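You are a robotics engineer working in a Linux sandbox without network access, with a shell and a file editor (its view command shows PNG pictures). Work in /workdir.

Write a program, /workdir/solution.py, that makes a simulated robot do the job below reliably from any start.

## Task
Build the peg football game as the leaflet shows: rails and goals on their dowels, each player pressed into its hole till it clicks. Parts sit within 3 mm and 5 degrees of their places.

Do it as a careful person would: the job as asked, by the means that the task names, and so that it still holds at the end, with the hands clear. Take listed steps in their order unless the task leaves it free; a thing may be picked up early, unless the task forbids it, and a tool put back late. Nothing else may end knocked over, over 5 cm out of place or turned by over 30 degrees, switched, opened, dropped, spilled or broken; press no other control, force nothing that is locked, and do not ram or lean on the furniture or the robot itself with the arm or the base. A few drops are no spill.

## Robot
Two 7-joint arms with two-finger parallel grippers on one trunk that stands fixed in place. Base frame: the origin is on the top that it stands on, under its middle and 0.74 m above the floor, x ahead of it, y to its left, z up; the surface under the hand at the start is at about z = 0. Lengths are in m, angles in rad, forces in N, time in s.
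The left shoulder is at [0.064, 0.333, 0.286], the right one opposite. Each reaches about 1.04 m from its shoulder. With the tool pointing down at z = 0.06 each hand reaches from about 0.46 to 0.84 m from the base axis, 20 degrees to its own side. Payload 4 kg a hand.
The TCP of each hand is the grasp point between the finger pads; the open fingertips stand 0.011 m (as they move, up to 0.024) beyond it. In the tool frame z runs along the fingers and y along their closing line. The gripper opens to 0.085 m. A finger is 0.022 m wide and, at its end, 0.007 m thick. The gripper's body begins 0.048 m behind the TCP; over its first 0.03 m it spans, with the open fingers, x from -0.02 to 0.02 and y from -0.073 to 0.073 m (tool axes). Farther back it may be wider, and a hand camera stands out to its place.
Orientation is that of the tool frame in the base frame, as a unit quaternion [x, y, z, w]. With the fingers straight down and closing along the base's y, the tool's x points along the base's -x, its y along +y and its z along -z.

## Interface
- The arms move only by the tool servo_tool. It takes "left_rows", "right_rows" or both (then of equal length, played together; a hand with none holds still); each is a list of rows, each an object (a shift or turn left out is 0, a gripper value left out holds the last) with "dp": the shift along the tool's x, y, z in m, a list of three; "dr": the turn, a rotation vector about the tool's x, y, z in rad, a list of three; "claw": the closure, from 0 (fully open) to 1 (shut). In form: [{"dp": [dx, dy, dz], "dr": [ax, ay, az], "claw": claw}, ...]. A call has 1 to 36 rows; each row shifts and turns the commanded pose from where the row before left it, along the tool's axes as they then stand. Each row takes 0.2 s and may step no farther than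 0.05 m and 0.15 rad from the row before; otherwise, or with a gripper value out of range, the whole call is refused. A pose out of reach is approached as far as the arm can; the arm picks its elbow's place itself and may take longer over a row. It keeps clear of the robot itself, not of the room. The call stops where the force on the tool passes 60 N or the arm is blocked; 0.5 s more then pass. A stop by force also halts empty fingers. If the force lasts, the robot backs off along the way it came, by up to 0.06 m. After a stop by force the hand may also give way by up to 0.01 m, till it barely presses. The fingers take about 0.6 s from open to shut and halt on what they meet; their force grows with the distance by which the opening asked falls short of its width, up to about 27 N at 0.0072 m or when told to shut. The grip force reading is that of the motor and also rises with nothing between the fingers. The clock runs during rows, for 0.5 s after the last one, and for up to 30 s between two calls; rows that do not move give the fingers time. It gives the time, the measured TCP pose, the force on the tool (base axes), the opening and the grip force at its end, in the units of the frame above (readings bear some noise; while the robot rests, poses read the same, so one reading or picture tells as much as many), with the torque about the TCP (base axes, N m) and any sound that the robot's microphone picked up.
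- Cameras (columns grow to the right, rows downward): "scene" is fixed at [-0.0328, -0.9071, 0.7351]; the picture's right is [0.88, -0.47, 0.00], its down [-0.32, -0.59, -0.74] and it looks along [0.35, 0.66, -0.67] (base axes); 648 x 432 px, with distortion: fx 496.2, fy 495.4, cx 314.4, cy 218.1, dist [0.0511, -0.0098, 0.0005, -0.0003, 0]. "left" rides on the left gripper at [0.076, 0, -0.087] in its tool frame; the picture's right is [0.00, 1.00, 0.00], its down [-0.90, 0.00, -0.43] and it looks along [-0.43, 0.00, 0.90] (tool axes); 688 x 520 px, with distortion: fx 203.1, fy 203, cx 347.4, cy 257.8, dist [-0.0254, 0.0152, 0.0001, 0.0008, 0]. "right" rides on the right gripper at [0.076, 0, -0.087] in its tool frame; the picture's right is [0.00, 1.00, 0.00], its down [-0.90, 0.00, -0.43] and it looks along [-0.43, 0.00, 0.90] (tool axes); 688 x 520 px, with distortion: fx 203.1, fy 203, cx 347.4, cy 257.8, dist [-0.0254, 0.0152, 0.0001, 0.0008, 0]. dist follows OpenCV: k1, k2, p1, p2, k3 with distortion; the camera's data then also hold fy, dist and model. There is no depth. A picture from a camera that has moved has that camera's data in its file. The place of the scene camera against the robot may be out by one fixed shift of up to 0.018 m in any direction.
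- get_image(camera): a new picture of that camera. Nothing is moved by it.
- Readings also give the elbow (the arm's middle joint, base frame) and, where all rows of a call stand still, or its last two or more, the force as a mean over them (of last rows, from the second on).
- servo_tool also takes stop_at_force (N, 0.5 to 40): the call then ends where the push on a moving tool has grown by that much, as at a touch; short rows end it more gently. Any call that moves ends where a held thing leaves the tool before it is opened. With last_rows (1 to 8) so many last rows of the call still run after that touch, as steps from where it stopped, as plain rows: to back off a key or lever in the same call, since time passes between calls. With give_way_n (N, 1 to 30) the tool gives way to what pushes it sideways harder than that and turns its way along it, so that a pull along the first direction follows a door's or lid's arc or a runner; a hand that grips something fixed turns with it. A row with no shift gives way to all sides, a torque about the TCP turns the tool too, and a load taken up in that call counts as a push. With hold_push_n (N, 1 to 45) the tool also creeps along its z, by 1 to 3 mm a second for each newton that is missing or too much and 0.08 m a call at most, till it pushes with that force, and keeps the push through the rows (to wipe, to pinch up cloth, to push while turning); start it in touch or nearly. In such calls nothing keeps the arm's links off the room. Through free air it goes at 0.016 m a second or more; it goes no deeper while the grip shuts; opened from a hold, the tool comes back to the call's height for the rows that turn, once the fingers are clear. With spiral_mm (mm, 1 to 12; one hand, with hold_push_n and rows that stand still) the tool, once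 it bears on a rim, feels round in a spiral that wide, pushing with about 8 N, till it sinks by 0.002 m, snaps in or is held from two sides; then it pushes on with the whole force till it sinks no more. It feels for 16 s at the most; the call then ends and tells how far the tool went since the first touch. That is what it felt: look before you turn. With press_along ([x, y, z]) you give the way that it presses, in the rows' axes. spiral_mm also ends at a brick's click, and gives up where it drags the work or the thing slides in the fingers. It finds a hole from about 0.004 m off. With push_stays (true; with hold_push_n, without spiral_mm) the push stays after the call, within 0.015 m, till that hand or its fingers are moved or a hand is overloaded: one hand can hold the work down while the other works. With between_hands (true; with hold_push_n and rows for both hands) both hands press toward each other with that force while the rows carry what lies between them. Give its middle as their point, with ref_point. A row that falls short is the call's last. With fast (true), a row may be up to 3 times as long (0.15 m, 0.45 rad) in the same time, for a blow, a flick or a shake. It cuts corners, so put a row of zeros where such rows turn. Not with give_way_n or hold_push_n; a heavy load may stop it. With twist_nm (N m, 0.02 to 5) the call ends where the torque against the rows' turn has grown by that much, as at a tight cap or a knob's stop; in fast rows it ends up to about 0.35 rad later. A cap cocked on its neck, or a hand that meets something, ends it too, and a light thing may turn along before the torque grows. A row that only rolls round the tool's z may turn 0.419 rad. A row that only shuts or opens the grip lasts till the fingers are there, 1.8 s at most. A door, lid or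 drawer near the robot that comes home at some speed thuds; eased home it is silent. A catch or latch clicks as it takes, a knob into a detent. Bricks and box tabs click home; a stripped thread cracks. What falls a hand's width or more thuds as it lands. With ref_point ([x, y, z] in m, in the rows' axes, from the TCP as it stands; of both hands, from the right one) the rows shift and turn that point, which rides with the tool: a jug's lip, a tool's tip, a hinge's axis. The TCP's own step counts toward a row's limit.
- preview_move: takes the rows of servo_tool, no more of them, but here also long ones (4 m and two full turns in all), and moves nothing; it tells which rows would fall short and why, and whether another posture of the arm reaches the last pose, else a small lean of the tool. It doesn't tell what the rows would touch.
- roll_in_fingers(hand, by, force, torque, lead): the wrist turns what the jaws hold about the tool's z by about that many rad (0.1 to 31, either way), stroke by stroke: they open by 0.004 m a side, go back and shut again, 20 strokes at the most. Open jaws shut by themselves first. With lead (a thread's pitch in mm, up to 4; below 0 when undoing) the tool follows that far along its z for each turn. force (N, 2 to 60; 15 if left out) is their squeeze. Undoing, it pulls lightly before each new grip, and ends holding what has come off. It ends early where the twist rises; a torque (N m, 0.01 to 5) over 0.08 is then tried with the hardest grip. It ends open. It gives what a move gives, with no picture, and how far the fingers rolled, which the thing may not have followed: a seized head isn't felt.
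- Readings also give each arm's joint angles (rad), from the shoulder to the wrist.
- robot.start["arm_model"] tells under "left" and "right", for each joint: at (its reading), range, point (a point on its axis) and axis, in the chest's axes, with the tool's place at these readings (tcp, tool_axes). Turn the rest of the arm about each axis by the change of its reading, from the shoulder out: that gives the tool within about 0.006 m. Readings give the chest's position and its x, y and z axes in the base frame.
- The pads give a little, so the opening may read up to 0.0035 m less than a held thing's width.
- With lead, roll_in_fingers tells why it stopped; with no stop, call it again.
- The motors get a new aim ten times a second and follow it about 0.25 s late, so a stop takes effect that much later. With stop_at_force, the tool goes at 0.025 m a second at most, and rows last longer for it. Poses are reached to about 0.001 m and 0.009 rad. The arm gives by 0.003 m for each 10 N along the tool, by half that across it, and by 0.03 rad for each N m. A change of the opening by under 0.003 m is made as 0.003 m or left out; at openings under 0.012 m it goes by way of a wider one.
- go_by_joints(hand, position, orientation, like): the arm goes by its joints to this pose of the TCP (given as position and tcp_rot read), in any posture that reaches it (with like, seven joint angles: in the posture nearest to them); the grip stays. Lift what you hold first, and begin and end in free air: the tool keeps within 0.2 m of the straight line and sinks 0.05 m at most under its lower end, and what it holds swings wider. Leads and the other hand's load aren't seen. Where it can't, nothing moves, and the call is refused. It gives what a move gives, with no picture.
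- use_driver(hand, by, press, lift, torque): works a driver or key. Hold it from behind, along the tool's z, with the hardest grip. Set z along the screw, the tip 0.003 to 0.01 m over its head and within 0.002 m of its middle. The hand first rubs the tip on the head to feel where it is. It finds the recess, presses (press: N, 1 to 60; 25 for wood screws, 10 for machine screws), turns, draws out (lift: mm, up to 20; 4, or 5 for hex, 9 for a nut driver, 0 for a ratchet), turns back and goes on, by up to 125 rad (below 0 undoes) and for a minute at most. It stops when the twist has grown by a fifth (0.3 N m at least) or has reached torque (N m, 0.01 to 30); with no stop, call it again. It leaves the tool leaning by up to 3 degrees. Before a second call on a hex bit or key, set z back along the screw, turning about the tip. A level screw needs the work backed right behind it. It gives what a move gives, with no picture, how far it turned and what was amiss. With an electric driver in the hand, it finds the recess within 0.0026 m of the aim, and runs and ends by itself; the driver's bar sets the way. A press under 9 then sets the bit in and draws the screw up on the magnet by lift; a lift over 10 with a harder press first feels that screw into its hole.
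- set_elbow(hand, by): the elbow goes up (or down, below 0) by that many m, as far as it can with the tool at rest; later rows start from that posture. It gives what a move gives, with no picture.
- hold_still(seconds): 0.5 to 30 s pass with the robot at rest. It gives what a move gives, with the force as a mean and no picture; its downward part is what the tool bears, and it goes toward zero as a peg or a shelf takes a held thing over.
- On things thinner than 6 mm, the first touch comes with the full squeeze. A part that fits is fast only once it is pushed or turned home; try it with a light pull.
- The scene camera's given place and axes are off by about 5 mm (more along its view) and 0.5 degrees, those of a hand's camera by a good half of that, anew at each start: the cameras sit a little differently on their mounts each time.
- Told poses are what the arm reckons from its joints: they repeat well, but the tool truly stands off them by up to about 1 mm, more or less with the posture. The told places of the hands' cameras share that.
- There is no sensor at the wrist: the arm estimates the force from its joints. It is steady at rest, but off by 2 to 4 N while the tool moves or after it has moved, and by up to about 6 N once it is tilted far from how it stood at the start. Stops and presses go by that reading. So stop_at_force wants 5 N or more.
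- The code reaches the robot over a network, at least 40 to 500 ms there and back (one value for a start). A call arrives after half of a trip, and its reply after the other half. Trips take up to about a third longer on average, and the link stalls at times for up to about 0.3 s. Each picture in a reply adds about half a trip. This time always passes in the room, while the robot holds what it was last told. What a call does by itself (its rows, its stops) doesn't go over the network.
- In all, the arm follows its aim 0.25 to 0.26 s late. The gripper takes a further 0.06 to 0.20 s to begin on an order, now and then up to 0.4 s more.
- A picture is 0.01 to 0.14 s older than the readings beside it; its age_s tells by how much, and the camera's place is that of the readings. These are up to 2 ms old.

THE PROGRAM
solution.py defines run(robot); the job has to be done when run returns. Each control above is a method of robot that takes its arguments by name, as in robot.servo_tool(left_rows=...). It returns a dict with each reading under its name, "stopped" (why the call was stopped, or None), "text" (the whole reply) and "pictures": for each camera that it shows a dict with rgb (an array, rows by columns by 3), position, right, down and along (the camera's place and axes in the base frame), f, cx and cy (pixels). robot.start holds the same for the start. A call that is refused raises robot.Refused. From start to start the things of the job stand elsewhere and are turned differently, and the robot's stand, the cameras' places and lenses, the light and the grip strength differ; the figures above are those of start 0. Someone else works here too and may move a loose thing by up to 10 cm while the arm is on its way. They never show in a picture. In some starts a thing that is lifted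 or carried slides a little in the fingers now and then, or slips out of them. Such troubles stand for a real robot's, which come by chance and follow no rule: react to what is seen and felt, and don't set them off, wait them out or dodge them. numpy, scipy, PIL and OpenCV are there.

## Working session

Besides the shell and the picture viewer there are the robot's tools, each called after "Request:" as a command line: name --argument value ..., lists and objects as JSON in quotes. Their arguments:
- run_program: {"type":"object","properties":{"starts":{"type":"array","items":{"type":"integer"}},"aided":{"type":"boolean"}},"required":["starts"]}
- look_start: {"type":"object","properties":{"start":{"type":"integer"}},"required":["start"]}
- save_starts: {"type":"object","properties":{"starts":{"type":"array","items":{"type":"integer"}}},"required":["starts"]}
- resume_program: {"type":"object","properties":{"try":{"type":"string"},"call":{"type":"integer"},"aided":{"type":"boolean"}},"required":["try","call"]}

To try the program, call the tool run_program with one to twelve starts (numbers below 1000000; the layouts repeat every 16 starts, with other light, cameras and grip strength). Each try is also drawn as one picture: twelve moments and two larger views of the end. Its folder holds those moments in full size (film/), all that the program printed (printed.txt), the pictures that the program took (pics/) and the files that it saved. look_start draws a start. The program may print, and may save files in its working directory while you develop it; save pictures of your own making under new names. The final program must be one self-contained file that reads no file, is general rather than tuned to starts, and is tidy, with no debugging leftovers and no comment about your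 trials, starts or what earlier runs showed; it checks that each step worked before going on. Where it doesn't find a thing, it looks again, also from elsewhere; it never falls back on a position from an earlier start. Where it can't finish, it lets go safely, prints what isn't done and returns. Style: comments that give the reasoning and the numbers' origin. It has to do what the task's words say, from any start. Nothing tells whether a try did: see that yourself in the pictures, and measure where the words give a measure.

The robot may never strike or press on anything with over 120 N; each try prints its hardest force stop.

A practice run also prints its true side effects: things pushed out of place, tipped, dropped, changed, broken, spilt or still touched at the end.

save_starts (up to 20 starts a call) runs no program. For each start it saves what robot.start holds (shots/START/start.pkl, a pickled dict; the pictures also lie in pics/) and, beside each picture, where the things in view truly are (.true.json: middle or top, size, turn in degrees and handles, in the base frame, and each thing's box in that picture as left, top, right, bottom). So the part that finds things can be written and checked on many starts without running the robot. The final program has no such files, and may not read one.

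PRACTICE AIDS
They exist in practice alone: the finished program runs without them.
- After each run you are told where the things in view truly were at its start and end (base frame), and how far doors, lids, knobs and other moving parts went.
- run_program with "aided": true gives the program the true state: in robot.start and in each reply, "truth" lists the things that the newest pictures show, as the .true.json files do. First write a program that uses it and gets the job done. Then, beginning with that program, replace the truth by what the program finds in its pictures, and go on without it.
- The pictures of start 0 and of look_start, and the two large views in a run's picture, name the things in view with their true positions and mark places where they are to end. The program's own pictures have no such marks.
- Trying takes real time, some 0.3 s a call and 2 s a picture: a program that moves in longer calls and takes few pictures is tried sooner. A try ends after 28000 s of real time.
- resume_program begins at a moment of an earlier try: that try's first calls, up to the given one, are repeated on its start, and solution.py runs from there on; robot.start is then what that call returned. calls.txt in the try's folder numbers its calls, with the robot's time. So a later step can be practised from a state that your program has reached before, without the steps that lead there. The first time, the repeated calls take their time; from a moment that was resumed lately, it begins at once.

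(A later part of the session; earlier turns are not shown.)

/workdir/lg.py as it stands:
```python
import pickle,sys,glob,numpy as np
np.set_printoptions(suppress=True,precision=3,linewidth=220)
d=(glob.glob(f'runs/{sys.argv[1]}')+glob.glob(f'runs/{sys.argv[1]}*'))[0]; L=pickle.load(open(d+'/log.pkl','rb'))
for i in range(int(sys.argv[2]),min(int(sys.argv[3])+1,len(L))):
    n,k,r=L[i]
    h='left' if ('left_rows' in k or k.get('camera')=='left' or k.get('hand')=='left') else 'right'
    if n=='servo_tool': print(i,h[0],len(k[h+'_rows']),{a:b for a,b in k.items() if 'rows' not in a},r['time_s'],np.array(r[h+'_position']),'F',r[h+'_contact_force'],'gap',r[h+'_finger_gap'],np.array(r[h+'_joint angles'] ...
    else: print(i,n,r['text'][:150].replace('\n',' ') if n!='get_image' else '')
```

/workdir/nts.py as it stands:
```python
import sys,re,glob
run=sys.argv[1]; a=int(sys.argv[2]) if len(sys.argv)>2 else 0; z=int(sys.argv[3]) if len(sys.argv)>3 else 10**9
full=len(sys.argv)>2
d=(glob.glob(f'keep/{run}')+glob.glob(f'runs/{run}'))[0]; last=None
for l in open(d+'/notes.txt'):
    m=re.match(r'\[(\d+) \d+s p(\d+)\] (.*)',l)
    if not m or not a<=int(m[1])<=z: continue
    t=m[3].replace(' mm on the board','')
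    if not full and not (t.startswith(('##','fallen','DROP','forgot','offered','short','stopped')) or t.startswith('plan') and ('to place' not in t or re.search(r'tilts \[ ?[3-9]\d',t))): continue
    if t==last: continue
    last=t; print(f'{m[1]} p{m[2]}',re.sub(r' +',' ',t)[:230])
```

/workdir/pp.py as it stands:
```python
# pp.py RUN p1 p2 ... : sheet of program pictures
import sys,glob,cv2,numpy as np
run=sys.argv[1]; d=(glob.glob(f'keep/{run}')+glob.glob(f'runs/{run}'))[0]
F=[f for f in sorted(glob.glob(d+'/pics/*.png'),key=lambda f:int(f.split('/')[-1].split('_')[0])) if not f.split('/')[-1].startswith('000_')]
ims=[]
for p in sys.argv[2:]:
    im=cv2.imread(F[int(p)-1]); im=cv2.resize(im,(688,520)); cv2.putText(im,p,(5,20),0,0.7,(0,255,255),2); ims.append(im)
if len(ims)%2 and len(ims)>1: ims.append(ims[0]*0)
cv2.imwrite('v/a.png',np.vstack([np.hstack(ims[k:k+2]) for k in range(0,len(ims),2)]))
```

```bash
cd /workdir && for s in 76 77 78 79 81 83 85 90 91; do echo "=== $s"; python3 nts.py 023_start$s | cut -c1-200 | head -50; cat keep/023_start$s/printed.txt | tail -3; done
```

```text
=== 76
289 p55 ## the blue player at (45, 0): PRACTICE DROP
289 p55 DROPPED blue player [ 326. -377.8 125.5]
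299 p58 fallen? blue player 0.93 201 [ 332.6 -370.13 8.06] 29 90
301 p58 plan the blue player at (45, 0) left 17.29 [ 332.6 -370.13 8.06] grip (0, False) 0.0 tilts [15. 15.] headings [-85. -85.] to ('stop', array([ 392.39, -365.08, 8.06]), 90)
317 p63 ## the blue player at (45, 0): the blue player had to be pushed to where it can be gripped
327 p66 fallen? blue player 0.75 201 [ 355.71 -362.44 7.35] 90 90
328 p66 plan the blue player at (45, 0) right 24.62 [ 355.71 -362.44 7.6 ] grip (4, False) 0.0 tilts [15. 15.] headings [-85. -85.] to ('stop', array([ 206.23, -374.85, 7.6 ]), 90)
335 p67 ## the blue player at (45, 0): the blue player had to be pushed to where it can be gripped
344 p70 fallen? blue player 0.88 201 [ 298.5 -391.33 7.47] 163 90
346 p70 plan the blue player at (45, 0) left 12.25 [ 298.5 -391.33 7.66] grip ((0, 0, 4), 15, False) 0.021 tilts [35. 55.] headings [-107. 170.] to ('stop', array([ 246.36, -198.03, 32. ]), 0)
511 p99 ## PRACTICE NUDGE goal [15.83 48.71 0. ] the goal had to be pushed to where it can be gripped
515 p100 ## the goal at (-137.5, 0): the goal next to it is not where it was
524 p103 fallen? goal 0.89 419 [ 451.83 -460.88 4.98] 180 0
531 p105 ## the goal at (-137.5, 0): the goal faces the other way
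602 p119 ## PRACTICE NUDGE end rail [ 2.83 -36.8 -0. ] the end rail had to be pushed to where it can be gripped
606 p120 ## the end rail at (-158, 0): the end rail is not where it was
615 p123 fallen? end rail 0.99 348 [332.99 50.35 24.42] 3 177
616 p123 plan the end rail at (-158, 0) left 6.71 [333.03 49.44 4.44] grip (2, True) 0.0 tilts [30. 30.] headings [3. 3.] to ('stop', array([331.55, 79.4 , 4.44]), 3)
625 p124 ## the end rail at (-158, 0): the end rail had to be pushed to where it can be gripped
634 p127 fallen? end rail 1.0 352 [331.12 78.17 4.29] 176 1
720 p143 ## PRACTICE NUDGE side rail [-0.26 25.33 0. ] the side rail had to be pushed to where it can be gripped
724 p144 ## the side rail at (0, -103): the side rail is not where it was
733 p147 fallen? side rail 0.86 432 [330.61 207.86 4.98] 179 0
[720] PRACTICE NUDGE
[724] the side rail at (0, -103) mm on the board: the side rail is not where it was
[830] The game is built.
=== 77
142 p34 stopped stopped in row 12 (right hand): the held thing left the tool; the commanded pose is now the measured one None 
142 p34 ## the red player at (20, -55): the right hand was stopped: stopped in row 12 (right hand): the held thing left the tool; the commanded pose is now the measured one
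142 p34 DROPPED red player [ 236.2 -210. 71.4]
152 p37 fallen? red player 0.97 201 [ 229.7 -202.68 29.87] -12 90
153 p37 plan the red player at (20, -55) right 11.91 [ 229.7 -202.68 29.87] grip ((0, 0, 10), 15, False) 0.028 tilts [20. 20.] headings [ 78. -62.] to ('stop', array([366.24, -80.59, 29.54]), 90)
170 p41 plan the red player at (20, -55) right 7.39 [366.24 -80.59 29.54] grip ((0, 0, 10), 15, False) 0.028 tilts [45. 45.] headings [-62. -47.] to ('stop', array([ 201.52, -191.41, 32.04]), 0)
301 p68 ## the blue player at (45, 0): PRACTICE DROP
301 p68 DROPPED blue player [ 309.9 -430.1 124.9]
311 p71 fallen? blue player 0.86 201 [ 353.19 -480.29 13.06] 3 90
312 p71 plan the blue player at (45, 0) right 15.35 [ 353.19 -480.29 13.06] grip (2, False) 0.0 tilts [0. 0.] headings [-2. -2.] to ('stop', array([ 354.86, -420.32, 13.06]), 90)
322 p72 ## the blue player at (45, 0): the blue player had to be pushed to where it can be gripped
331 p75 fallen? blue player 0.85 201 [ 353.75 -436.24 12.21] -180 90
332 p75 plan the blue player at (45, 0) right 11.36 [ 353.75 -436.24 12.21] grip ((0, 0, 16), 15, False) 0.021 tilts [35. 55.] headings [ 90. -62.] to ('stop', array([361.17, -70.82, 32.26]), 0)
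467 p103 ## PRACTICE NUDGE goal [16.14 49.66 0. ] the goal had to be pushed to where it can be gripped
471 p104 ## the goal at (-137.5, 0): the goal next to it is not where it was
480 p107 fallen? goal 0.9 417 [ 453.7 -451. 4.7] -179 0
487 p109 ## the goal at (-137.5, 0): the goal faces the other way
564 p127 ## PRACTICE NUDGE end rail [ 13.97 -15.35 -0. ] the end rail had to be pushed to where it can be gripped
600 p134 ## the end rail at (158, 0): the end rail is not where it was
609 p137 forgot side rail [324.88 133.7 5.64] [0.74, 0.77, 0.79]
609 p137 fallen? side rail 0.99 400 [329.48 133.98 24.29] -179 176
609 p137 fallen? end rail 0.99 350 [343.41 18.33 24.77] -1 178
610 p137 plan the end rail at (158, 0) right 9.61 [343.4 17.65 4.78] grip ((0, 0, 13), 14, True) 0.028 tilts [22. 22.] headings [-180. -29.] to ('stop', array([ 284.48, -479.49, 15. ]), 0)
625 p140 stopped stopped in row 1 (right hand): the held thing left the tool; the commanded pose is now the measured one None 
625 p140 ## the end rail at (158, 0): the right hand was stopped: stopped in row 1 (right hand): the held thing left the tool; the commanded pose is now the measured one
625 p140 DROPPED end rail [333.8 19.1 63.8]
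635 p143 fallen? end rail 0.99 348 [344.06 18.07 24.65] 17 180
636 p143 plan the end rail at (158, 0) right 12.56 [344.07 17.98 4.65] grip ((30, 0, 13), 14, True) 0.028 tilts [15. 15.] headings [ -1. -29.] to ('stop', array([ 284.48, -479.49, 15. ]), 0)
708 p158 ## PRACTICE NUDGE side rail [-0.23 20.66 0. ] the side rail had to be pushed to where it can be gripped
761 p167 ## the side rail at (0, 103): the side rail is not where it was
770 p170 fallen? side rail 0.94 434 [330.55 202.32 4.95] 3 3
[708] PRACTICE NUDGE
[761] the side rail at (0, 103) mm on the board: the side rail is not where it was
[812] The game is built.
=== 78
212 p46 stopped stopped in row 4 (right hand): the held thing left the tool; the commanded pose is now the measured one None 
212 p46 ## the blue player at (105, 0): the right hand was stopped: stopped in row 4 (right hand): the held thing left the tool; the commanded pose is now the measured one
212 p46 DROPPED blue player [ 316.8 -295.7 108.3]
222 p49 fallen? blue player 0.64 170 [ 359.12 -331.42 1.07] 172 1
231 p52 fallen? blue player 0.47 201 [ 271.78 -331.27 15.71] 166 1
240 p55 fallen? blue player 0.74 170 [ 314.43 -295.61 28.86] 12 0
325 p70 ## the blue player at (45, 0): PRACTICE DROP
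325 p70 DROPPED blue player [ 324.9 -381.2 124.5]
335 p73 fallen? blue player 0.88 201 [ 345.85 -364.74 7.7 ] 42 90
336 p73 plan the blue player at (45, 0) right 17.15 [ 345.85 -364.74 7.7 ] grip (0, False) 0.0 tilts [15. 15.] headings [-89. -89.] to ('stop', array([ 435.84, -363.5 , 7.7 ]), 90)
343 p74 ## the blue player at (45, 0): the blue player had to be pushed to where it can be gripped
352 p77 fallen? blue player 0.81 201 [ 363.7 -364.62 7.73] 99 91
353 p77 plan the blue player at (45, 0) right 21.19 [ 363.7 -364.62 7.8 ] grip (0, False) 0.0 tilts [0. 0.] headings [-89. -89.] to ('stop', array([ 453.7 , -363.38, 7.8 ]), 91)
356 p78 ## the blue player at (45, 0): the blue player has too little room for this grip
357 p78 plan the blue player at (45, 0) right 20.32 [ 364.02 -362.7 7.8 ] grip (4, False) 0.0 tilts [30. 30.] headings [-88. -88.] to ('stop', array([ 154.22, -371.69, 7.8 ]), 91)
365 p79 ## the blue player at (45, 0): the blue player had to be pushed to where it can be gripped
374 p82 fallen? blue player 0.78 201 [ 363.57 -363.18 8.59] 93 90
375 p82 plan the blue player at (45, 0) right 22.76 [ 363.57 -363.18 8.59] grip (4, False) 0.0 tilts [30. 30.] headings [-87. -87.] to ('stop', array([ 153.84, -373.8 , 8.59]), 90)
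384 p83 ## the blue player at (45, 0): the blue player had to be pushed to where it can be gripped
393 p86 fallen? blue player 0.72 201 [ 363.33 -363.4 8.89] 93 90
394 p86 plan the blue player at (45, 0) right 24.96 [ 363.33 -363.4 8.89] grip (4, True) 0.0 tilts [30. 30.] headings [4. 4.] to ('stop', array([ 168.69, -375.31, 8.89]), 90)
397 p87 ## the blue player at (45, 0): the blue player has too little room for this grip
398 p87 plan the blue player at (45, 0) right 27.47 [ 364.04 -362.71 8.89] grip (4, False) 0.0 tilts [30. 30.] headings [-89. -89.] to ('stop', array([ 169.06, -365.4 , 8.89]), 90)
407 p88 ## the blue player at (45, 0): the blue player had to be pushed to where it can be gripped
416 p91 fallen? blue player 0.77 201 [ 363.78 -363.13 7.65] 93 90
417 p91 plan the blue player at (45, 0) right 29.06 [ 363.78 -363.13 7.65] grip (4, True) 0.0 tilts [30. 30.] headings [3. 3.] to ('stop', array([ 169. , -372.43, 7.65]), 90)
420 p92 ## the blue player at (45, 0): the blue player has too little room for this grip
421 p92 plan the blue player at (45, 0) right 30.56 [ 363.88 -362.74 7.65] grip (0, False) 0.0 tilts [0. 0.] headings [-89. -89.] to ('stop', array([ 453.87, -361.5 , 7.65]), 90)
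429 p93 ## the blue player at (45, 0): the blue player had to be pushed to where it can be gripped
438 p96 fallen? blue player 0.94 201 [ 422.72 -361.44 8.29] 89 90
439 p96 plan the blue player at (45, 0) right 19.49 [ 422.72 -361.44 8.29] grip ((0, 0, 16), 15, False) 0.021 tilts [0. 0.] headings [179. -59.] to ('stop', array([387.11, -75.18, 29.11]), 90)
445 p98 ## the blue player at (45, 0): the blue player has too little room for this grip
446 p98 plan the blue player at (20, 55) right 23.47 [ 422.31 -361.76 8.29] grip ((0, 0, 33), 11.2, False) 0.0192 tilts [0. 0.] headings [179. -89.] to ('stop', array([ 399.37, -201.49, 29.11]), 90)
465 p102 plan the blue player at (20, 55) right 7.41 [ 399.37 -201.49 29.11] grip ((0, 0, 10), 15, False) 0.028 tilts [45. 45.] headings [-89. 61.] to ('stop', array([241.51, -67.69, 31.61]), 0)
578 p125 ## PRACTICE NUDGE goal [15.52 47.76 0. ] the goal had to be pushed to where it can be gripped
582 p126 ## the goal at (-137.5, 0): the goal next to it is not where it was
591 p129 fallen? goal 0.85 423 [ 451.43 -462.57 4.34] 180 1
598 p131 ## the goal at (-137.5, 0): the goal faces the other way
668 p145 ## PRACTICE NUDGE end rail [-2.58 36.82 0. ] the end rail had to be pushed to where it can be gripped
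672 p146 ## the end rail at (-158, 0): the end rail is not where it was
681 p149 forgot end rail [325.82 81.89 3.9 ] [0.55, 0.39, 0.43]
681 p149 fallen? end rail 0.97 348 [323.34 61.56 24.4 ] -2 179
681 p149 fallen? end rail 0.96 348 [325.61 87.04 24.47] -10 179
682 p149 plan the end rail at (-158, 0) right 12.68 [323.32 61.87 4.4 ] grip ((30, 0, 13), 14, True) 0.02 tilts [30. 30.] headings [-171. -30.] to ('stop', array([ 283.83, -535.43, 15. ]), 0)
696 p153 stopped stopped in row 15 (right hand): the held thing left the tool; the commanded pose is now the measured one None 
696 p153 ## the end rail at (-158, 0): the right hand was stopped: stopped in row 15 (right hand): the held thing left the tool; the commanded pose is now the measured one
696 p153 DROPPED end rail [ 311. -231.3 124.3]
706 p156 fallen? end rail 0.72 333 [ 314.41 -401.48 10.67] -9 160
715 p159 fallen? end rail 0.96 259 [ 349.51 -211.78 21.74] 138 1
808 p179 ## PRACTICE NUDGE side rail [-0.07 24.33 0. ] the side rail had to be pushed to where it can be gripped
[808] PRACTICE NUDGE
[860] the side rail at (0, 103) mm on the board: the side rail is not where it was
[934] Not done: the blue player at (45, 0) mm on the board
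=== 79
173 p37 ## the red player at (20, -55): the red player next to it is not where it was
294 p62 ## the blue player at (45, 0): PRACTICE DROP
294 p62 DROPPED blue player [ 323. -362.3 125.6]
304 p65 fallen? blue player 0.65 201 [ 325.78 -348.48 29.34] 155 91
313 p68 fallen? blue player 0.51 201 [ 262.65 -350.99 6.92] 149 1
322 p71 fallen? blue player 0.7 201 [ 325.84 -348.62 29.2 ] 155 90
323 p71 plan the blue player at (45, 0) right 13.51 [ 325.84 -348.62 30.01] grip (1, False) 0.0 tilts [0. 0.] headings [-25. -25.] to ('stop', array([ 338.66, -321.5 , 30.01]), 90)
330 p72 ## the blue player at (45, 0): the blue player had to be pushed to where it can be gripped
339 p75 fallen? blue player 0.76 201 [ 333.3 -336.19 29.47] 151 90
340 p75 plan the blue player at (45, 0) right 9.24 [ 333.3 -336.19 30.11] grip ((0, 0, 10), 15, False) 0.028 tilts [45. 45.] headings [ 61. -53.] to ('stop', array([342.37, -75.41, 32.45]), 0)
509 p104 ## PRACTICE NUDGE goal [16.45 50.61 0. ] the goal had to be pushed to where it can be gripped
513 p105 ## the goal at (-137.5, 0): the goal next to it is not where it was
522 p108 fallen? goal 0.89 419 [ 453.49 -459.25 5.47] 180 0
529 p110 ## the goal at (-137.5, 0): the goal faces the other way
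601 p124 ## PRACTICE NUDGE end rail [ 2.75 -36.81 -0. ] the end rail had to be pushed to where it can be gripped
605 p125 ## the end rail at (-158, 0): the end rail is not where it was
614 p128 forgot end rail [318.33 30.73 4.48] [0.48, 0.44, 0.57]
614 p128 fallen? end rail 0.94 348 [318.49 26.8 4.38] 2 1
614 p128 fallen? end rail 0.96 348 [320.44 48.52 24.43] 10 179
615 p128 plan the end rail at (-158, 0) left 16.8 [318.49 26.8 4.38] grip (6, True) 0.0 tilts [0. 0.] headings [2. 2.] to ('stop', array([320.31, 11.91, 4.38]), 1)
624 p129 ## the end rail at (-158, 0): the end rail had to be pushed to where it can be gripped
633 p132 fallen? end rail 0.97 350 [319.47 13.38 4.98] 2 1
665 p138 plan the end rail at (158, 0) left 10.43 [319.04 14.47 4.98] grip ((-30, 0, 13), 14, True) 0.028 tilts [8. 8.] headings [-179. -0.] to ('stop', array([318.58, 83.53, 4.44]), 0)
734 p153 ## PRACTICE NUDGE side rail [-0.18 31.33 0. ] the side rail had to be pushed to where it can be gripped
738 p154 ## the side rail at (0, -103): the side rail is not where it was
747 p157 fallen? side rail 0.94 430 [318.34 162.98 4.7 ] 176 0
748 p157 plan the side rail at (0, -103) left 6.09 [318.34 162.98 4.7 ] grip (6, True) 0.0 tilts [15. 15.] headings [-4. -4.] to ('stop', array([316.29, 133.05, 4.7 ]), 0)
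757 p158 ## the side rail at (0, -103): the side rail had to be pushed to where it can be gripped
766 p161 fallen? side rail 0.98 436 [316.04 134.15 4.74] 0 0
[738] the side rail at (0, -103) mm on the board: the side rail is not where it was
[757] the side rail at (0, -103) mm on the board: the side rail had to be pushed to where it can be gripped
[869] The game is built.
=== 81
275 p59 ## the blue player at (20, 55): PRACTICE DROP
275 p59 DROPPED blue player [ 352.2 -287.8 126.2]
285 p62 fallen? blue player 0.66 170 [ 342.71 -333.97 27.4 ] 46 0
294 p65 fallen? blue player 0.81 201 [ 342.29 -332.24 32.48] 74 0
385 p84 ## PRACTICE NUDGE goal [36.6 -0.29 -0. ] the goal had to be pushed to where it can be gripped
389 p85 ## the goal at (-137.5, 0): the goal is not where it was
398 p88 fallen? goal 0.8 417 [ 413.16 -510.41 3.94] 180 0
404 p90 ## the goal at (-137.5, 0): the goal faces the other way
412 p93 ## the goal at (-137.5, 0): the goal moved
421 p96 fallen? goal 0.91 408 [ 413.01 -510.26 4.06] 180 0
429 p99 ## the goal at (-137.5, 0): the goal moved
438 p102 fallen? goal 0.91 409 [ 412.86 -510.09 4.06] -180 0
446 p105 ## the goal at (-137.5, 0): the goal moved
455 p108 fallen? goal 0.9 407 [ 413.01 -510.4 4.9 ] -180 0
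463 p111 ## the goal at (-137.5, 0): the goal moved
472 p114 fallen? goal 0.9 408 [ 413.2 -510.19 5. ] -180 0
473 p114 plan the goal at (-137.5, 0) right 17.1 [ 413.2 -510.19 5. ] grip (2, False) 0.0 tilts [15. 15.] headings [-180. -180.] to ('stop', array([ 413.17, -480.19, 5. ]), 0)
481 p115 ## the goal at (-137.5, 0): the goal had to be pushed to where it can be gripped
490 p118 fallen? goal 0.86 434 [ 413.83 -496.07 4.24] 178 0
496 p120 ## the goal at (-137.5, 0): the goal faces the other way
580 p138 ## PRACTICE NUDGE end rail [10.2 32.34 0. ] the end rail had to be pushed to where it can be gripped
584 p139 ## the end rail at (-158, 0): the end rail is not where it was
593 p142 forgot side rail [330.18 133.52 4.93] [0.53, 0.67, 0.47]
593 p142 fallen? side rail 0.97 432 [330.27 138.54 4.78] 178 1
593 p142 fallen? end rail 0.93 348 [339.4 115.94 4.92] 173 2
594 p142 plan the end rail at (-158, 0) left 5.8 [339.4 115.94 4.92] grip (6, True) 0.0 tilts [0. 0.] headings [-7. -7.] to ('stop', array([337.64, 101.04, 4.92]), 2)
603 p143 ## the end rail at (-158, 0): the end rail had to be pushed to where it can be gripped
612 p146 fallen? end rail 0.99 348 [337.64 100.77 4.4 ] 176 0
700 p162 ## PRACTICE NUDGE side rail [ -6.44 -95.27 0. ] the side rail had to be pushed to where it can be gripped
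704 p163 ## the side rail at (0, -103): the side rail is not where it was
713 p166 fallen? side rail 0.97 421 [324.85 43.65 5.02] 171 2
[700] PRACTICE NUDGE
[704] the side rail at (0, -103) mm on the board: the side rail is not where it was
[818] The game is built.
=== 83
244 p53 ## the blue player at (45, 0): PRACTICE DROP
244 p53 DROPPED blue player [ 323.1 -391.5 125.6]
254 p56 fallen? blue player 0.82 201 [ 279.76 -474.78 23.7 ] 49 90
255 p56 plan the blue player at (45, 0) right 18.87 [ 279.76 -474.78 23.7 ] grip ((0, 0, -12), 8, False) 0.016 tilts [20. 20.] headings [-41. -87.] to ('stop', array([ 370.76, -219.6 , 29.48]), 90)
274 p60 plan the blue player at (45, 0) right 7.55 [ 370.76 -219.6 29.48] grip ((0, 0, 10), 15, False) 0.028 tilts [45. 45.] headings [-87. 63.] to ('stop', array([208.02, -91.78, 31.98]), 0)
407 p88 ## PRACTICE NUDGE goal [17.07 52.52 0. ] the goal had to be pushed to where it can be gripped
413 p90 ## the goal at (-137.5, 0): the goal next to it is not where it was
422 p93 fallen? goal 0.82 418 [ 453.57 -457.05 5.44] 180 0
427 p94 ## the goal at (-137.5, 0): the goal faces the other way
500 p112 ## PRACTICE NUDGE end rail [-10.19 48.43 0. ] the end rail had to be pushed to where it can be gripped
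504 p113 ## the end rail at (-158, 0): the end rail is not where it was
513 p116 fallen? end rail 0.97 334 [350.08 89.31 4.73] 2 3
596 p132 ## PRACTICE NUDGE side rail [-0.25 34.71 0. ] the side rail had to be pushed to where it can be gripped
600 p133 ## the side rail at (0, -103): the side rail is not where it was
609 p136 forgot side rail [309.51 174.4 6.29] [0.54, 0.43, 0.48]
609 p136 fallen? side rail 0.91 434 [310.93 162.38 5.49] 178 4
609 p136 fallen? side rail 0.94 432 [309.45 181.41 5.59] 180 1
610 p136 plan the side rail at (0, -103) right 5.13 [310.93 162.38 5.49] grip (6, True) 0.0 tilts [15. 15.] headings [-2. -2.] to ('stop', array([312.45, 132.42, 5.49]), 4)
619 p137 ## the side rail at (0, -103): the side rail had to be pushed to where it can be gripped
628 p140 fallen? side rail 0.97 434 [311.15 131.63 25.17] 118 180
[600] the side rail at (0, -103) mm on the board: the side rail is not where it was
[619] the side rail at (0, -103) mm on the board: the side rail had to be pushed to where it can be gripped
[721] The game is built.
=== 85
266 p56 ## the blue player at (45, 0): PRACTICE DROP
266 p56 DROPPED blue player [ 323.2 -370.3 126. ]
276 p59 fallen? blue player 0.87 201 [ 291.62 -407.37 23.32] 1 90
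277 p59 plan the blue player at (45, 0) right 14.09 [ 291.62 -407.37 23.32] grip (6, False) 0.0 tilts [15. 15.] headings [1. 1.] to ('stop', array([ 293.02, -497.36, 23.32]), 90)
284 p60 ## the blue player at (45, 0): the blue player had to be pushed to where it can be gripped
293 p63 fallen? blue player 0.88 201 [ 286.43 -472.93 23.47] 1 90
294 p63 plan the blue player at (45, 0) right 8.55 [ 286.43 -472.93 23.47] grip ((0, 0, 16), 15, False) 0.028 tilts [45. 45.] headings [-89. -56.] to ('stop', array([414.62, -83.85, 32.36]), 0)
303 p66 ## the blue player at (45, 0): the blue player is not between the fingers
312 p69 fallen? blue player 0.9 201 [ 286.2 -470.51 23.37] 1 90
313 p69 plan the blue player at (45, 0) right 11.48 [ 286.2 -470.51 23.37] grip ((0, 0, 10), 15, False) 0.028 tilts [55. 35.] headings [91. 19.] to ('stop', array([ 300.2 , -247.76, 32.36]), 0)
461 p97 ## PRACTICE NUDGE goal [16.14 49.66 0. ] the goal had to be pushed to where it can be gripped
465 p98 ## the goal at (-137.5, 0): the goal next to it is not where it was
474 p101 fallen? goal 0.91 417 [ 452. -449.71 5.04] 179 0
555 p119 ## PRACTICE NUDGE end rail [-1.62 32.87 0. ] the end rail had to be pushed to where it can be gripped
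559 p120 ## the end rail at (-158, 0): the end rail is not where it was
568 p123 forgot side rail [324.71 130.44 5.35] [0.35, 0.35, 0.43]
568 p123 fallen? side rail 0.98 432 [325.07 142.66 24.48] -167 179
568 p123 fallen? end rail 0.97 350 [320.42 113.35 4.37] 165 0
656 p140 ## PRACTICE NUDGE side rail [ 0.41 23.32 0. ] the side rail had to be pushed to where it can be gripped
695 p147 ## the side rail at (0, 103): the side rail is not where it was
704 p150 fallen? side rail 0.95 434 [326.79 202.24 4.51] 0 2
710 p152 ## the side rail at (0, 103): the side rail is not where it was
719 p155 fallen? side rail 0.98 432 [330.91 145.48 4.34] 0 1
[695] the side rail at (0, 103) mm on the board: the side rail is not where it was
[710] the side rail at (0, 103) mm on the board: the side rail is not where it was
[758] The game is built.
=== 90
242 p51 stopped stopped in row 1 (right hand): the force on the tool passed its limit at 60 N (the readings are from after the stop); the commanded pose is now the measured one snap 
282 p59 ## the blue player at (45, 0): PRACTICE DROP
282 p59 DROPPED blue player [276.8 -65.3 125.5]
292 p62 fallen? blue player 0.78 201 [276.64 -65.62 32. ] 69 0
431 p87 ## PRACTICE NUDGE goal [16.45 50.61 0. ] the goal had to be pushed to where it can be gripped
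435 p88 ## the goal at (-137.5, 0): the goal next to it is not where it was
445 p91 fallen? goal 0.89 412 [ 448.95 -161.2 4.78] -180 0
446 p91 plan the goal at (-137.5, 0) right 7.04 [ 448.95 -161.2 4.78] grip ((0, 0, 30), 64, True) 0.08 tilts [8. 8.] headings [-180. 60.] to ('stop', array([ 234.22, -185.14, 15. ]), 0)
450 p92 ## the goal at (-137.5, 0): the goal faces the other way
516 p106 ## PRACTICE NUDGE end rail [-0.2 32.91 0. ] the end rail had to be pushed to where it can be gripped
520 p107 ## the end rail at (-158, 0): the end rail next to it is not where it was
529 p110 fallen? end rail 0.96 350 [297.02 403.71 4.98] 172 1
530 p110 plan the end rail at (-158, 0) left 7.98 [297.02 403.71 4.98] grip (6, True) 0.0 tilts [15. 15.] headings [-8. -8.] to ('stop', array([292.96, 373.99, 4.98]), 1)
539 p111 ## the end rail at (-158, 0): the end rail had to be pushed to where it can be gripped
548 p114 fallen? end rail 0.99 350 [294.49 375.66 4.42] 4 0
633 p130 ## PRACTICE NUDGE side rail [ -8.94 -98.97 0. ] the side rail had to be pushed to where it can be gripped
637 p131 ## the side rail at (0, -103): the side rail next to it is not where it was
646 p134 fallen? side rail 0.97 434 [298.84 394.89 5.18] 8 1
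[633] PRACTICE NUDGE
[637] the side rail at (0, -103) mm on the board: the side rail next to it is not where it was
[723] The game is built.
=== 91
305 p63 ## the blue player at (45, 0): PRACTICE DROP
305 p63 DROPPED blue player [244.5 -62.9 126.3]
315 p66 fallen? blue player 0.72 201 [244.98 -62.83 11.28] 0 0
439 p90 ## PRACTICE NUDGE goal [16.45 50.61 0. ] the goal had to be pushed to where it can be gripped
469 p96 ## the goal at (137.5, 0): the goal is not where it was
479 p99 fallen? goal 0.86 407 [ 454.02 -159.45 4.09] 180 0
484 p100 ## the goal at (137.5, 0): the goal faces the other way
527 p109 ## PRACTICE NUDGE end rail [ 2.79 -36.81 -0. ] the end rail had to be pushed to where it can be gripped
531 p110 ## the end rail at (-158, 0): the end rail is not where it was
540 p113 fallen? end rail 0.95 348 [297.38 355.85 5.25] 4 0
541 p113 plan the end rail at (-158, 0) left 9.21 [297.38 355.85 5.25] grip (2, True) 0.0 tilts [30. 30.] headings [4. 4.] to ('stop', array([296.79, 385.84, 5.25]), 0)
550 p114 ## the end rail at (-158, 0): the end rail had to be pushed to where it can be gripped
559 p117 fallen? end rail 1.0 352 [295.77 382.42 4.87] 177 1
641 p133 ## PRACTICE NUDGE side rail [-0.26 32.33 0. ] the side rail had to be pushed to where it can be gripped
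645 p134 ## the side rail at (0, -103): the side rail is not where it was
654 p137 fallen? side rail 0.98 434 [295.57 460.31 24.74] -69 180
661 p139 short 4.813632995541701
661 p139 ## the side rail at (0, -103): the side rail cannot be reached: the fingers met something
670 p142 fallen? side rail 0.98 434 [295.72 459.93 5.04] 175 0
[645] the side rail at (0, -103) mm on the board: the side rail is not where it was
[661] the side rail at (0, -103) mm on the board: the side rail cannot be reached: the fingers met something
[750] The game is built.
```

```bash
cd /workdir && sed -n 178,400p src/h_job.py
```

```text
        for part in parts:
            room = scene.room(part)
            for (arm, grip), way in ways.items():
                (cost,), (T,) = best_turns(arm, grip, room, part.shape, [part.T], taking=True)
                offer(cost, arm, grip, part, T, way)
        if ways and all(option[0] > POOR for option in options):
            for part in [part for part in parts if not (part.shape.sort == "player" and upright(part.T))]:
                for arm, push, way in shoves(scene, self.arms, part, ways):
                    offer(0, arm, push, part, part.T, way)
        return sorted(options, key=lambda option: option[0])[:20]

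    def plans(self, place):
        """Carries that help to fill a place: a stray part first, as it may lie in the way; then one
        that was laid out; and if none of them can be gripped, a neighbour that bars it is moved."""
        scene = self.scene
        parts, straight = scene.parts(place.shape), straight_ways(scene, self.arms, place)
        for part in [part for part in parts if part.stray]:
            ways = ways_by_stops(scene, self.arms, part, straight)
            if part.shape.sort == "rail":
                ways.update(ways_by_hand_over(self.arms, part.shape, ways))
            yield from self.options([part], ways)
        yield from self.options([part for part in parts if not part.stray], straight)
        for other in list(scene.loose):
            if any(other is not part and spaces(other.balls, part.balls).min() < 0.04 for part in parts):
                yield from self.options([other], ways_by_stops(scene, self.arms, other))

    def choose(self, place):
        """The first plan that the robot can follow: the part, with its grip and turned as it is to be taken, and its way."""
        for cost, arm, grip, part, T, way in self.plans(place):
            self.use(arm)
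            if arm.can_follow([T @ grip.tool, way.T @ grip.tool]):
                note("plan", place.name, arm.name, round(cost, 2), T[:3, 3] / MM, "grip", grip.kind, grip.opening, "tilts", np.degrees([tilt_of(X @ grip.tool @ DOWN) for X in (T, way.T)]).round(), "headings", np.degrees([yaw_of(X @ grip.tool @ DOWN) for X in (T, way.T)]).round(), "to", "place" if way.place else ("hand" if way.taker else "stop", way.T[:3, 3] / MM, round(np.degrees(tilt_of(way.T)))))  #DEV
                self.scene.tried.append((part.middle, grip.kind))
                part.T, part.grip = T, grip
                return part, way
        raise Trouble("no grip reaches both the part and its place" if self.scene.parts(place.shape)
                      else "no such part is to be seen")

    def look_from_above(self, tool):
        """A pose for a picture before a grip, best with the camera right over the work: with the
        picture from the grip itself, that gives two directions about 35 degrees apart."""
        arm, (heading, _) = self.arm, heading_and_tilt(tool)
        level = flat(tool[0, 3], tool[1, 3], max(CARRY_LEVEL, tool[2, 3] + 0.07), heading)
        shifts = ((-CAMERA_AHEAD, 0, 0), (-0.04, 0.06, 0), (-0.04, -0.06, 0), (0, 0.07, 0), (0, -0.07, 0), (0, 0, 0))
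        poses = np.array([arm.raised(hand_at(apply(level, s), heading), 0) for s in shifts])
        costs = arm.strain(poses) + self.scene.room().crowding(poses, arm.gap) + 0.1 * np.arange(len(poses))
        costs += 15 * (poses[:, 2, 3] - CARRY_LEVEL) + 3 * ramp(norm(poses[:, :2, 3] - arm.shoulder[:2]), 0.2, 0.15)
        for i in np.argsort(costs):
            if arm.can_follow([poses[i]]):
                return poses[i]
        raise Trouble("no pose to look at it is in reach")

    def confirm(self, part):
        """Looks whether a part and its neighbours still stand where they were, and measures them anew."""
        view, before = self.arm.look(), part.T
        best = seek_near(view, part.shape, part.T)
        note("confirm", (best.T[:3, 3] - part.T[:3, 3]) / MM, round(best.share, 2), best.count)  #DEV
        if not part.shows(view, best):
            self.lose(part, "is not where it was")
        part.update(best.T, view)
        if part.T[:3, 0] @ before[:3, 0] < 0:
            raise Trouble("the goal faces the other way")
        tool = part.T @ part.grip.tool
        for other in list(self.scene.loose):
            if other is not part and norm(other.balls[:, :2] - tool[:2, 3]).min() < 0.06:
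                best = seek_near(view, other.shape, other.T)
                note("neighbour", other.shape.name, round(best.share, 2), best.count) if best.share < 0.6 else None  #DEV
                if best.share > 0.7 and best.count > 30:
                    other.update(best.T, view)
                elif best.share < 0.35 and best.count > 30 and self.scene.tries(part) == 1:
                    self.lose(other, "next to it is not where it was")
        if self.scene.room(part).crowding(tool[None], part.grip.opening)[0] > IMPOSSIBLE:
            raise Trouble(f"the {part.shape.name} has too little room for this grip")
        return view

    def take(self, part):
        """Grips a part and lifts it. Someone may move it at any time, so it is looked at from above,
        just over its top and between the fingers."""
        arm, shape, grip = self.arm, part.shape, part.grip

        def hover():
            return part.T @ pose((shape.height + 6 * MM) * grip.up) @ grip.tool

        def refit(views, T, shift, rise, tilt=0.0):
            return fit(views, shape, T, resting(shape, T, shift * MM, rise * MM, tilt), (2.5, 1.5))

        arm.travel(self.look_from_above(part.T @ grip.tool), gap=grip.opening)
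        views = [self.confirm(part)]
        arm.travel(hover(), level=0)
        views.append(self.confirm(part))
        if grip.seats and not part.faced:
            arm.travel(arm.raised(hand_at(part.T[:3, 3] + 0.086 * UP, yaw_of(hover() @ DOWN)), 0), level=0)
            self.confirm(part)
            arm.travel(hover(), level=0)
        # Two directions tell its height, and how a fallen one leans; if by under 2 mm, it lies level.
        part.T = refit(views, part.T, 2, 2, 0.05 * part.stray).T
        note("refit", part.T[:3, 3] / MM, np.degrees(np.arccos(min(1, part.T[2, :3] @ grip.up))).round(1)) if part.stray else None  #DEV
        if norm((part.T[:3, :3] @ grip.up)[:2]) * shape.lever < 2 * MM:
            part.T = refit(views, levelled(part.T, grip.up), 1, 1).T
        arm.settle(hover(), np.zeros((1, 3)), 1.2 * MM)
        short = 0.0
        if arm.play([part.T @ grip.tool], step=0.005, stop_at_force=8):
            # Beside a fallen part, the fingertips may touch the ground just before they are there.
            short = max(arm.tool[2, 3] - (part.T @ grip.tool)[2, 3], 0) + 1.5 * MM
            note("short", short / MM)  #DEV
            if short > 4 * MM * part.stray:
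                self.scene.tried.append((part.middle, grip.kind))
                self.lose(part, "cannot be reached: the fingers met something")
            arm.rise(1.5 * MM)
        view = arm.look()
        both = refit([views[0], view], part.T, 2, 1)
        close = fit([view], shape, both.T, resting(shape, both.T, MM, 0), (1.5,))
        note("both", (both.T[:3, 3] - part.T[:3, 3]) / MM, round(both.share, 2), round(close.share, 2), close.count, both.T[:3, 3] / MM, (close.T[:3, 3] - both.T[:3, 3]) / MM)  #DEV
        if not part.shows(view, close):
            self.lose(part, "moved")
        part.T = close.T
        if not short:
            arm.settle(part.T @ grip.tool, np.zeros((1, 3)), 1.0 * MM)
        if not self.shut_on(arm, part, grip, part.T):
            self.lose(part, "is not between the fingers")
        self.scene.loose.remove(part)
        self.load = part
        arm.rise(0.016, step=0.005)
        if shape.sort == "rail":
            # A drooping rail would sweep over the board, so its hold is checked before it is carried.
            high = arm.raised(arm.aim, CARRY_LEVEL)
            arm.go([high, arm.raised(self.level(high), 0)])
            if not self.in_hand(arm.look()) and self.scene.tries(part) < 4:
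                raise Trouble("the rail has sagged in the fingers")

    def shove(self, part, way):
        """Slides a part along with the shut fingers. It may roll or swerve, so it is looked for anew."""
        arm, move = self.arm, way.T[:3, 3] - part.T[:3, 3]
        arm.travel(self.look_from_above(part.T @ part.grip.tool), gap=28 * MM)
        self.confirm(part)
        start, on_top = part.T @ part.grip.tool, part.grip.on_top
        above = shifted(start, (0.008 if on_top else 0.03) * UP)
        arm.travel(shifted(start, 0.03 * UP), level=0, gap=0)
        arm.settle(above, np.zeros((1, 3)), 1.2 * MM)
        if on_top:
            # The stop leaves the arm barely touching; 1.5 mm more make 5 N.
            ready = arm.push_down(0.013, 5) and not arm.play([shifted(arm.aim, -1.5 * MM * UP)])
        else:
            ready = not arm.play([start], step=0.005, stop_at_force=8)
        if ready:
            arm.play([shifted(arm.aim, move)], step=0.004, stop_at_force=8)
        note("shoved", (arm.tool[:3, 3] - start[:3, 3]) / MM, move / MM, arm.force)  #DEV
        part.T = shifted(part.T, (arm.tool[:3, 3] - start[:3, 3]) * (1, 1, 0))
        free = shifted(arm.aim, 4 * MM * (UP if on_top else -unit(move)))
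        arm.play([free, shifted(free, 0.04 * UP)], step=0.01)
        self.lose(part, "had to be pushed to where it can be gripped")

    def shut_on(self, arm, part, grip, T):
        """Shuts the fingers on a part at the pose T, and tells whether they hold it, and not a tray's
        rim (3 mm) along with it; if not, they open again."""
        arm.set_gap(0)
        note("gripped", arm.gap / MM, arm.force, (inv(arm.tool) @ T)[:3, 3] / MM)  #DEV
        if not -PADS_GIVE < arm.gap - grip.width < 1.5 * MM:
            arm.set_gap(grip.opening)
            return False
        # The closing fingers have centred the part and squared it to their pads.
        planned = inv(grip.tool)
        part.grip, part.held = grip, shifted(planned, (inv(arm.tool) @ T - planned)[:3, 3] * (1, 0, 1))
        return True

    def level(self, tool):
        """The tool's pose turned so that the held part hangs level."""
        return levelled(tool, self.load.held[:3, :3] @ self.load.grip.up)

    def in_hand(self, view):
        """Measures the held part in the tool's frame, and tells whether it is held well. It may have
        slid down the pads, and turned between them. One camera can hardly tell a player's slide from
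        a shift toward the fingers' far side, nor see a rail's height and pitch; so small changes
        count as shifts, large ones as slides, and a rail is left to level itself on the dowels."""
        arm, part = self.arm, self.load
        shape, T = part.shape, arm.tool @ part.held
        if arm.gap < part.grip.width - PADS_GIVE:
            raise Trouble(f"the {shape.name} slipped out of the fingers")
        if not part.grip.seats:
            return True
        if shape.sort == "rail":
            best = fit([view], shape, T, (0.2 * MM, 0.4 * MM, 3 * MM, 0, 0.03, 0.005), (2.5, 1.5))
            change = inv(T) @ best.T
            new = T @ flat(0, change[1, 3], 0, yaw_of(change))
            well = best.share > 0.5 and tilt_of(change) < 0.07
        else:
            pads = apply(inv(part.held), (0, 0, 0.012))
            poses = [T @ about(pads, pose(-slide * UP, (0, pitch, 0)))
                     for slide in steps(-1, 14, 1) * MM for pitch in np.radians(steps(-12, 12, 3))]
            best = seek([view], shape, poses, (0.4 * MM, 0.4 * MM, 3 * MM, 0.005, 0.03, 0.005))
            if abs(best.T[2, 3] - T[2, 3]) < 1.3 * MM:
                level = shifted(best.T, (T[2, 3] - best.T[2, 3]) * UP)
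                best = fit([view], shape, level, (MM, 0.4 * MM, 0.3 * MM, 0.005, 0.02, 0.005), (2, 1.5))
            new, well = best.T, best.share > 0.6
        change = inv(T) @ best.T  #DEV
        note("in hand", change[:3, 3] / MM, np.degrees(turn_of(change)), round(best.share, 2), best.count, arm.gap / MM, "" if well else "BAD")  #DEV
        if best.share > 0.6:
            part.held = inv(arm.tool) @ new
        return well

    def bring(self, goal, level=CARRY_LEVEL):
        """Travels with the held part."""
        arm, load = self.arm, balls_of(self.load.shape, self.load.held)[:, :3]
        way = self.scene.room().swerved(arm.route(arm.aim, goal, arm.roll, level)[0], load)
        arm.go([*arm.raised(way, 0), goal])

    def set_down(self, T):
        """Sets the held part down in a pose, by feel."""
        arm, part = self.arm, self.load
        self.bring(arm.raised(T @ inv(part.held), CARRY_LEVEL))
        self.in_hand(arm.look())
        tool = T @ inv(part.held)
        if not arm.play([shifted(tool, 0.014 * UP), shifted(tool, 3 * MM * UP)], step=0.004, stop_at_force=6):
            arm.push_down(8 * MM, 5)
        note("set down", (arm.tool[:3, 3] - tool[:3, 3]) / MM, arm.force)  #DEV
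        if part.shape.sort == "player" and not part.stray and arm.tool[2, 3] > tool[2, 3] + ENGAGE / 2:
            arm.feel_for_hole()
        arm.let_go(part.grip.opening)
        self.load, part.T = None, T
        self.scene.loose.append(part)
        arm.go([shifted(arm.aim, part.shape.height * UP)], step=0.01)
```

```bash
cd /workdir && python3 nts.py 023_start90 225 250; python3 lg.py 023_start90 236 246; echo; python3 nts.py 023_start81 385 440
```

```text
227 p51 seat [ 0.1 -0.12 2.04] [-1.71 0.72 0. ] 0.9 67
228 p51 pressing pose right [60. 0.] 0.01
242 p51 stopped stopped in row 1 (right hand): the force on the tool passed its limit at 60 N (the readings are from after the stop); the commanded pose is now the measured one snap 
242 p51 press 7 [[1.0, 0.9, 3.4, 18.8], [0.8, 0.9, 3.3, 21.7]] True
242 p51 pressed [-0.74 -0.39 -0.1 ] [0.3 0.1 0.5] True
244 p51 plan the blue player at (65, -55) right 0.0 [ 314.75 -132.23 14.79] grip ((0, 0, 13), 15, True) 0.03 tilts [0. 0.] headings [45. 43.] to place
247 p52 confirm [ 0.5 -0.32 -0. ] 1.0 36
249 p53 confirm [-0.8 0.15 -0. ] 0.93 67
249 p53 neighbour blue player 0.0 0
236 r 1 {} 353.1 [0.362 0.033 0.081] F [0.5, -0.9, 7.1] gap 0.0 [ 0.688  0.679 -0.291  1.728  0.271  0.768 -0.063]   
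237 r 1 {} 354.2 [0.362 0.033 0.081] F [0.7, -0.6, 10.0] gap 0.0 [ 0.686  0.677 -0.291  1.731  0.272  0.763 -0.063]   
238 r 1 {} 355.3 [0.363 0.033 0.081] F [0.7, -1.0, 13.8] gap 0.0 [ 0.686  0.677 -0.291  1.731  0.272  0.761 -0.065]   
239 r 1 {} 356.4 [0.363 0.034 0.081] F [1.0, -1.4, 17.4] gap 0.0 [ 0.688  0.675 -0.29   1.733  0.274  0.757 -0.066]   
240 r 1 {} 357.5 [0.363 0.034 0.081] F [2.7, -1.3, 18.8] gap 0.0 [ 0.689  0.674 -0.288  1.738  0.276  0.75  -0.068]   
241 r 1 {} 358.6 [0.363 0.034 0.081] F [2.7, -0.3, 21.7] gap 0.0 [ 0.688  0.672 -0.288  1.742  0.276  0.745 -0.07 ]   
242 r 1 {} 359.9 [0.361 0.032 0.078] F [0.3, 0.1, 0.5] gap 0.0 [ 0.689  0.679 -0.288  1.744  0.276  0.745 -0.07 ] snap stopped in row 1 (right hand): the force on the tool passed its limit at 60 N (t 
243 r 1 {} 361.1 [0.361 0.033 0.098] F [0.7, -0.5, 1.4] gap 0.0 [ 0.674  0.651 -0.307  1.714  0.253  0.813 -0.049]   
244 preview_move every row is in reach
245 preview_move every row is in reach
246 r 8 {} 364.6 [ 0.261 -0.187  0.124] F [0.9, -1.3, 0.6] gap 0.03 [ 0.353  0.201 -0.297  2.386  0.106  0.559  0.051]   

385 p84 ## PRACTICE NUDGE goal [36.6 -0.29 -0. ] the goal had to be pushed to where it can be gripped
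386 p84 plan the goal at (-137.5, 0) right 0.33 [ 376.38 -510.61 5.15] grip ((0, 0, 30), 64, True) 0.08 tilts [0. 0.] headings [-0. 83.] to place
389 p85 confirm [ 8.37 -7.01 -0. ] 0.26 118
389 p85 ## the goal at (-137.5, 0): the goal is not where it was
398 p88 fallen? goal 0.8 417 [ 413.16 -510.41 3.94] 180 0
398 p88 tray orange [ 326. -511.] [208. 298.] 90.0
398 p88 tray teal [240. -14.] [ 10. 106.] 90.0
399 p88 plan the goal at (-137.5, 0) right 2.31 [ 413.16 -510.41 4.05] grip ((0, 0, 30), 64, True) 0.08 tilts [0. 0.] headings [ -0. -97.] to place
402 p89 confirm [-0.08 0.2 0. ] 1.0 116
404 p90 confirm [-0.39 -0.28 0. ] 0.69 135
404 p90 ## the goal at (-137.5, 0): the goal faces the other way
405 p90 plan the goal at (-137.5, 0) right 4.8 [ 412.69 -510.48 4.05] grip ((0, 0, 30), 64, True) 0.08 tilts [0. 0.] headings [-0. 83.] to place
408 p91 confirm [ 0.29 -0.31 0. ] 0.99 116
410 p92 confirm [-0.57 0.7 0. ] 0.69 135
410 p92 refit [ 412.65 -510.39 4.9 ] 0.5
412 p93 both [ 0.05 -0.23 -0.37] 0.74 0.48 124 [ 412.97 -510.64 4.57] [0.09 0.13 0. ]
412 p93 ## the goal at (-137.5, 0): the goal moved
421 p96 fallen? goal 0.91 408 [ 413.01 -510.26 4.06] 180 0
421 p96 tray orange [ 325. -511.] [209. 300.] 89.4
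421 p96 tray teal [261. -14.] [ 10. 144.] 90.0
422 p96 plan the goal at (-137.5, 0) right 9.09 [ 413.01 -510.26 4.1 ] grip ((0, 0, 30), 64, True) 0.08 tilts [0. 0.] headings [-0. 83.] to place
425 p97 confirm [ 0.14 -0.04 0. ] 0.98 118
427 p98 confirm [-0.48 0.19 0. ] 0.7 135
427 p98 refit [ 412.83 -510.27 4.94] 0.6
429 p99 both [ 0.03 -0.12 0.06] 0.74 0.48 124 [ 413.16 -510.4 4.95] [ 0.02 -0.09 0. ]
429 p99 ## the goal at (-137.5, 0): the goal moved
438 p102 fallen? goal 0.91 409 [ 412.86 -510.09 4.06] -180 0
438 p102 tray orange [ 325. -511.] [300. 208.] 0.0
438 p102 tray teal [260. -14.] [ 10. 146.] 90.0
439 p102 plan the goal at (-137.5, 0) right 11.4 [ 412.86 -510.09 4.06] grip ((0, 0, 30), 64, True) 0.08 tilts [0. 0.] headings [ 0. 83.] to place
```

```bash
cd /workdir && python3 pp.py 023_start81 91 92 93 120 && grep -n "def shows" -A14 src/*.py | cut -c1-170; python3 nts.py 023_start77 600 660 | cut -c1-200;  python3 lg.py 023_start77 618 627
```

```text
src/g_scene.py:46:    def shows(self, view, best):
src/g_scene.py-47-        """Whether a fit in a picture is of this part. A rail that was pushed along itself still fits with
src/g_scene.py-48-        its long edges, but not with its holes. Those of a fallen one may be out of sight, or lit from below."""
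src/g_scene.py-49-        return best.share > 0.6 and (self.shape.sort != "rail" or self.stray or has_holes(view, self.shape, best.T))
src/g_scene.py-50-
src/g_scene.py-51-    def update(self, T, view):
src/g_scene.py-52-        """Takes over a new measure, turned like the last one unless the picture shows a goal's net.
src/g_scene.py-53-        Beyond 0.2 m a goal's posts are too few pixels wide to be sure."""
src/g_scene.py-54-        turns = [0, np.pi] if self.shape.sort == "goal" else self.shape.turns
src/g_scene.py-55-        self.T = max((T @ flat(0, 0, 0, turn) for turn in turns), key=lambda turned: turned[:3, 0] @ self.T[:3, 0])
src/g_scene.py-56-        if self.shape.sort == "goal":
src/g_scene.py-57-            turned, near = facing(view, self.T), norm(view.eye - T[:3, 3]) < 0.2
src/g_scene.py-58-            if turned is not None and (near or not self.faced):
src/g_scene.py-59-                self.T, self.faced = turned, near
src/g_scene.py-60-
600 p134 confirm [6.97 0.03 0. ] 0.36 116
600 p134 ## the end rail at (158, 0): the end rail is not where it was
609 p137 forgot side rail [324.88 133.7 5.64] [0.74, 0.77, 0.79]
609 p137 fallen? side rail 0.99 400 [329.48 133.98 24.29] -179 176
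609 p137 fallen? end rail 0.99 350 [343.41 18.33 24.77] -1 178
609 p137 tray orange [ 264. -425.] [175. 83.] 1.1
609 p137 tray teal [329. 109.] [216. 322.] 90.0
610 p137 plan the end rail at (158, 0) right 9.61 [343.4 17.65 4.78] grip ((0, 0, 13), 14, True) 0.028 tilts [22. 22.] headings [-180. -29.] to ('stop', array([ 284.48, -479.49, 15. ]), 0)
614 p138 confirm [-0.02 0.38 -0. ] 1.0 103
616 p139 confirm [ 0.17 0.33 -0. ] 0.98 118
616 p139 refit [343.37 18.65 4.74] 0.7
619 p140 both [ 0.16 -0.02 0.11] 0.98 0.97 110 [343.56 18.88 4.81] [0.03 0.09 0. ]
623 p140 gripped 14.1 [ 0. 0. -2.4] [ 3.78 -0.1 35.65]
625 p140 stopped stopped in row 1 (right hand): the held thing left the tool; the commanded pose is now the measured one None 
625 p140 ## the end rail at (158, 0): the right hand was stopped: stopped in row 1 (right hand): the held thing left the tool; the commanded pose is now the measured one
625 p140 DROPPED end rail [333.8 19.1 63.8]
635 p143 fallen? end rail 0.99 348 [344.06 18.07 24.65] 17 180
635 p143 tray orange [ 394. -398.] [ 38. 158.] 90.0
635 p143 tray teal [329. 109.] [216. 320.] 90.0
636 p143 plan the end rail at (158, 0) right 12.56 [344.07 17.98 4.65] grip ((30, 0, 13), 14, True) 0.028 tilts [15. 15.] headings [ -1. -29.] to ('stop', array([ 284.48, -479.49, 15. ]), 0)
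639 p144 confirm [-0.01 0.07 -0. ] 1.0 116
641 p145 confirm [ 0. 0.11 -0. ] 1.0 109
641 p145 refit [344.07 18.11 4.56] 0.3
643 p146 both [-0.07 0. 0.21] 0.99 0.99 79 [344. 18.2 4.77] [-0.02 0.06 0. ]
644 p146 gripped 14.1 [-3.8 1.2 -3.3] [-24.91 -0.18 43.96]
647 p147 in hand [-0.01 -0.47 -0.18] [ 0. -0.14 -0.21] 0.87 68 14.1 
649 p148 in hand [-0.02 0.02 -0.8 ] [ 0. -1.3 0.11] 0.91 70 14.1 
651 p148 set down [0.89 0.85 0.89] [-1.8 0.8 -3.3]
655 p148 plan the end rail at (158, 0) right 1.12 [ 284.48 -479.49 15. ] grip ((62, 0, 13), 14, True) 0.028 tilts [0. 0.] headings [-29. -2.] to place
658 p149 confirm [0.26 0.16 0. ] 0.97 116
660 p150 confirm [-0.4 0.57 0. ] 0.92 65
660 p150 refit [ 284.57 -479.37 15.37] 0.7
618 r 7 {'stop_at_force': 8} 824.1 [0.334 0.019 0.038] F [0.7, -0.7, 2.3] gap 0.0282 [1.358 0.688 0.29  2.075 0.639 0.298 1.391]   
619 get_image 
620 r 1 {} 825.0 [0.334 0.019 0.038] F [0.9, 0.5, 1.2] gap 0.0282 [1.347 0.684 0.283 2.075 0.635 0.297 1.395]   
621 r 1 {} 825.8 [0.334 0.019 0.038] F [-0.1, 1.2, -1.3] gap 0.0282 [1.344 0.682 0.279 2.077 0.635 0.295 1.396]   
622 r 1 {} 826.6 [0.334 0.019 0.039] F [-0.5, 1.3, -2.9] gap 0.0282 [1.342 0.679 0.278 2.079 0.634 0.297 1.396]   
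623 r 1 {} 827.7 [0.334 0.019 0.039] F [0.0, 0.0, -2.4] gap 0.0141 [1.342 0.679 0.278 2.079 0.634 0.297 1.396]   
624 r 4 {} 829.1 [0.334 0.019 0.055] F [-1.0, 1.2, -1.9] gap 0.0122 [1.319 0.635 0.248 2.07  0.625 0.347 1.422]   
625 r 3 {} 829.7 [0.334 0.019 0.064] F [-1.1, 0.3, -0.7] gap 0.0 [1.311 0.613 0.232 2.066 0.62  0.372 1.435]  stopped in row 1 (right hand): the held thing left the tool; the commanded pose  
626 r 2 {} 830.7 [0.334 0.018 0.126] F [-0.4, 0.0, -2.6] gap 0.0 [1.239 0.468 0.131 2.016 0.557 0.564 1.548]   
627 preview_move every row is in reach
```

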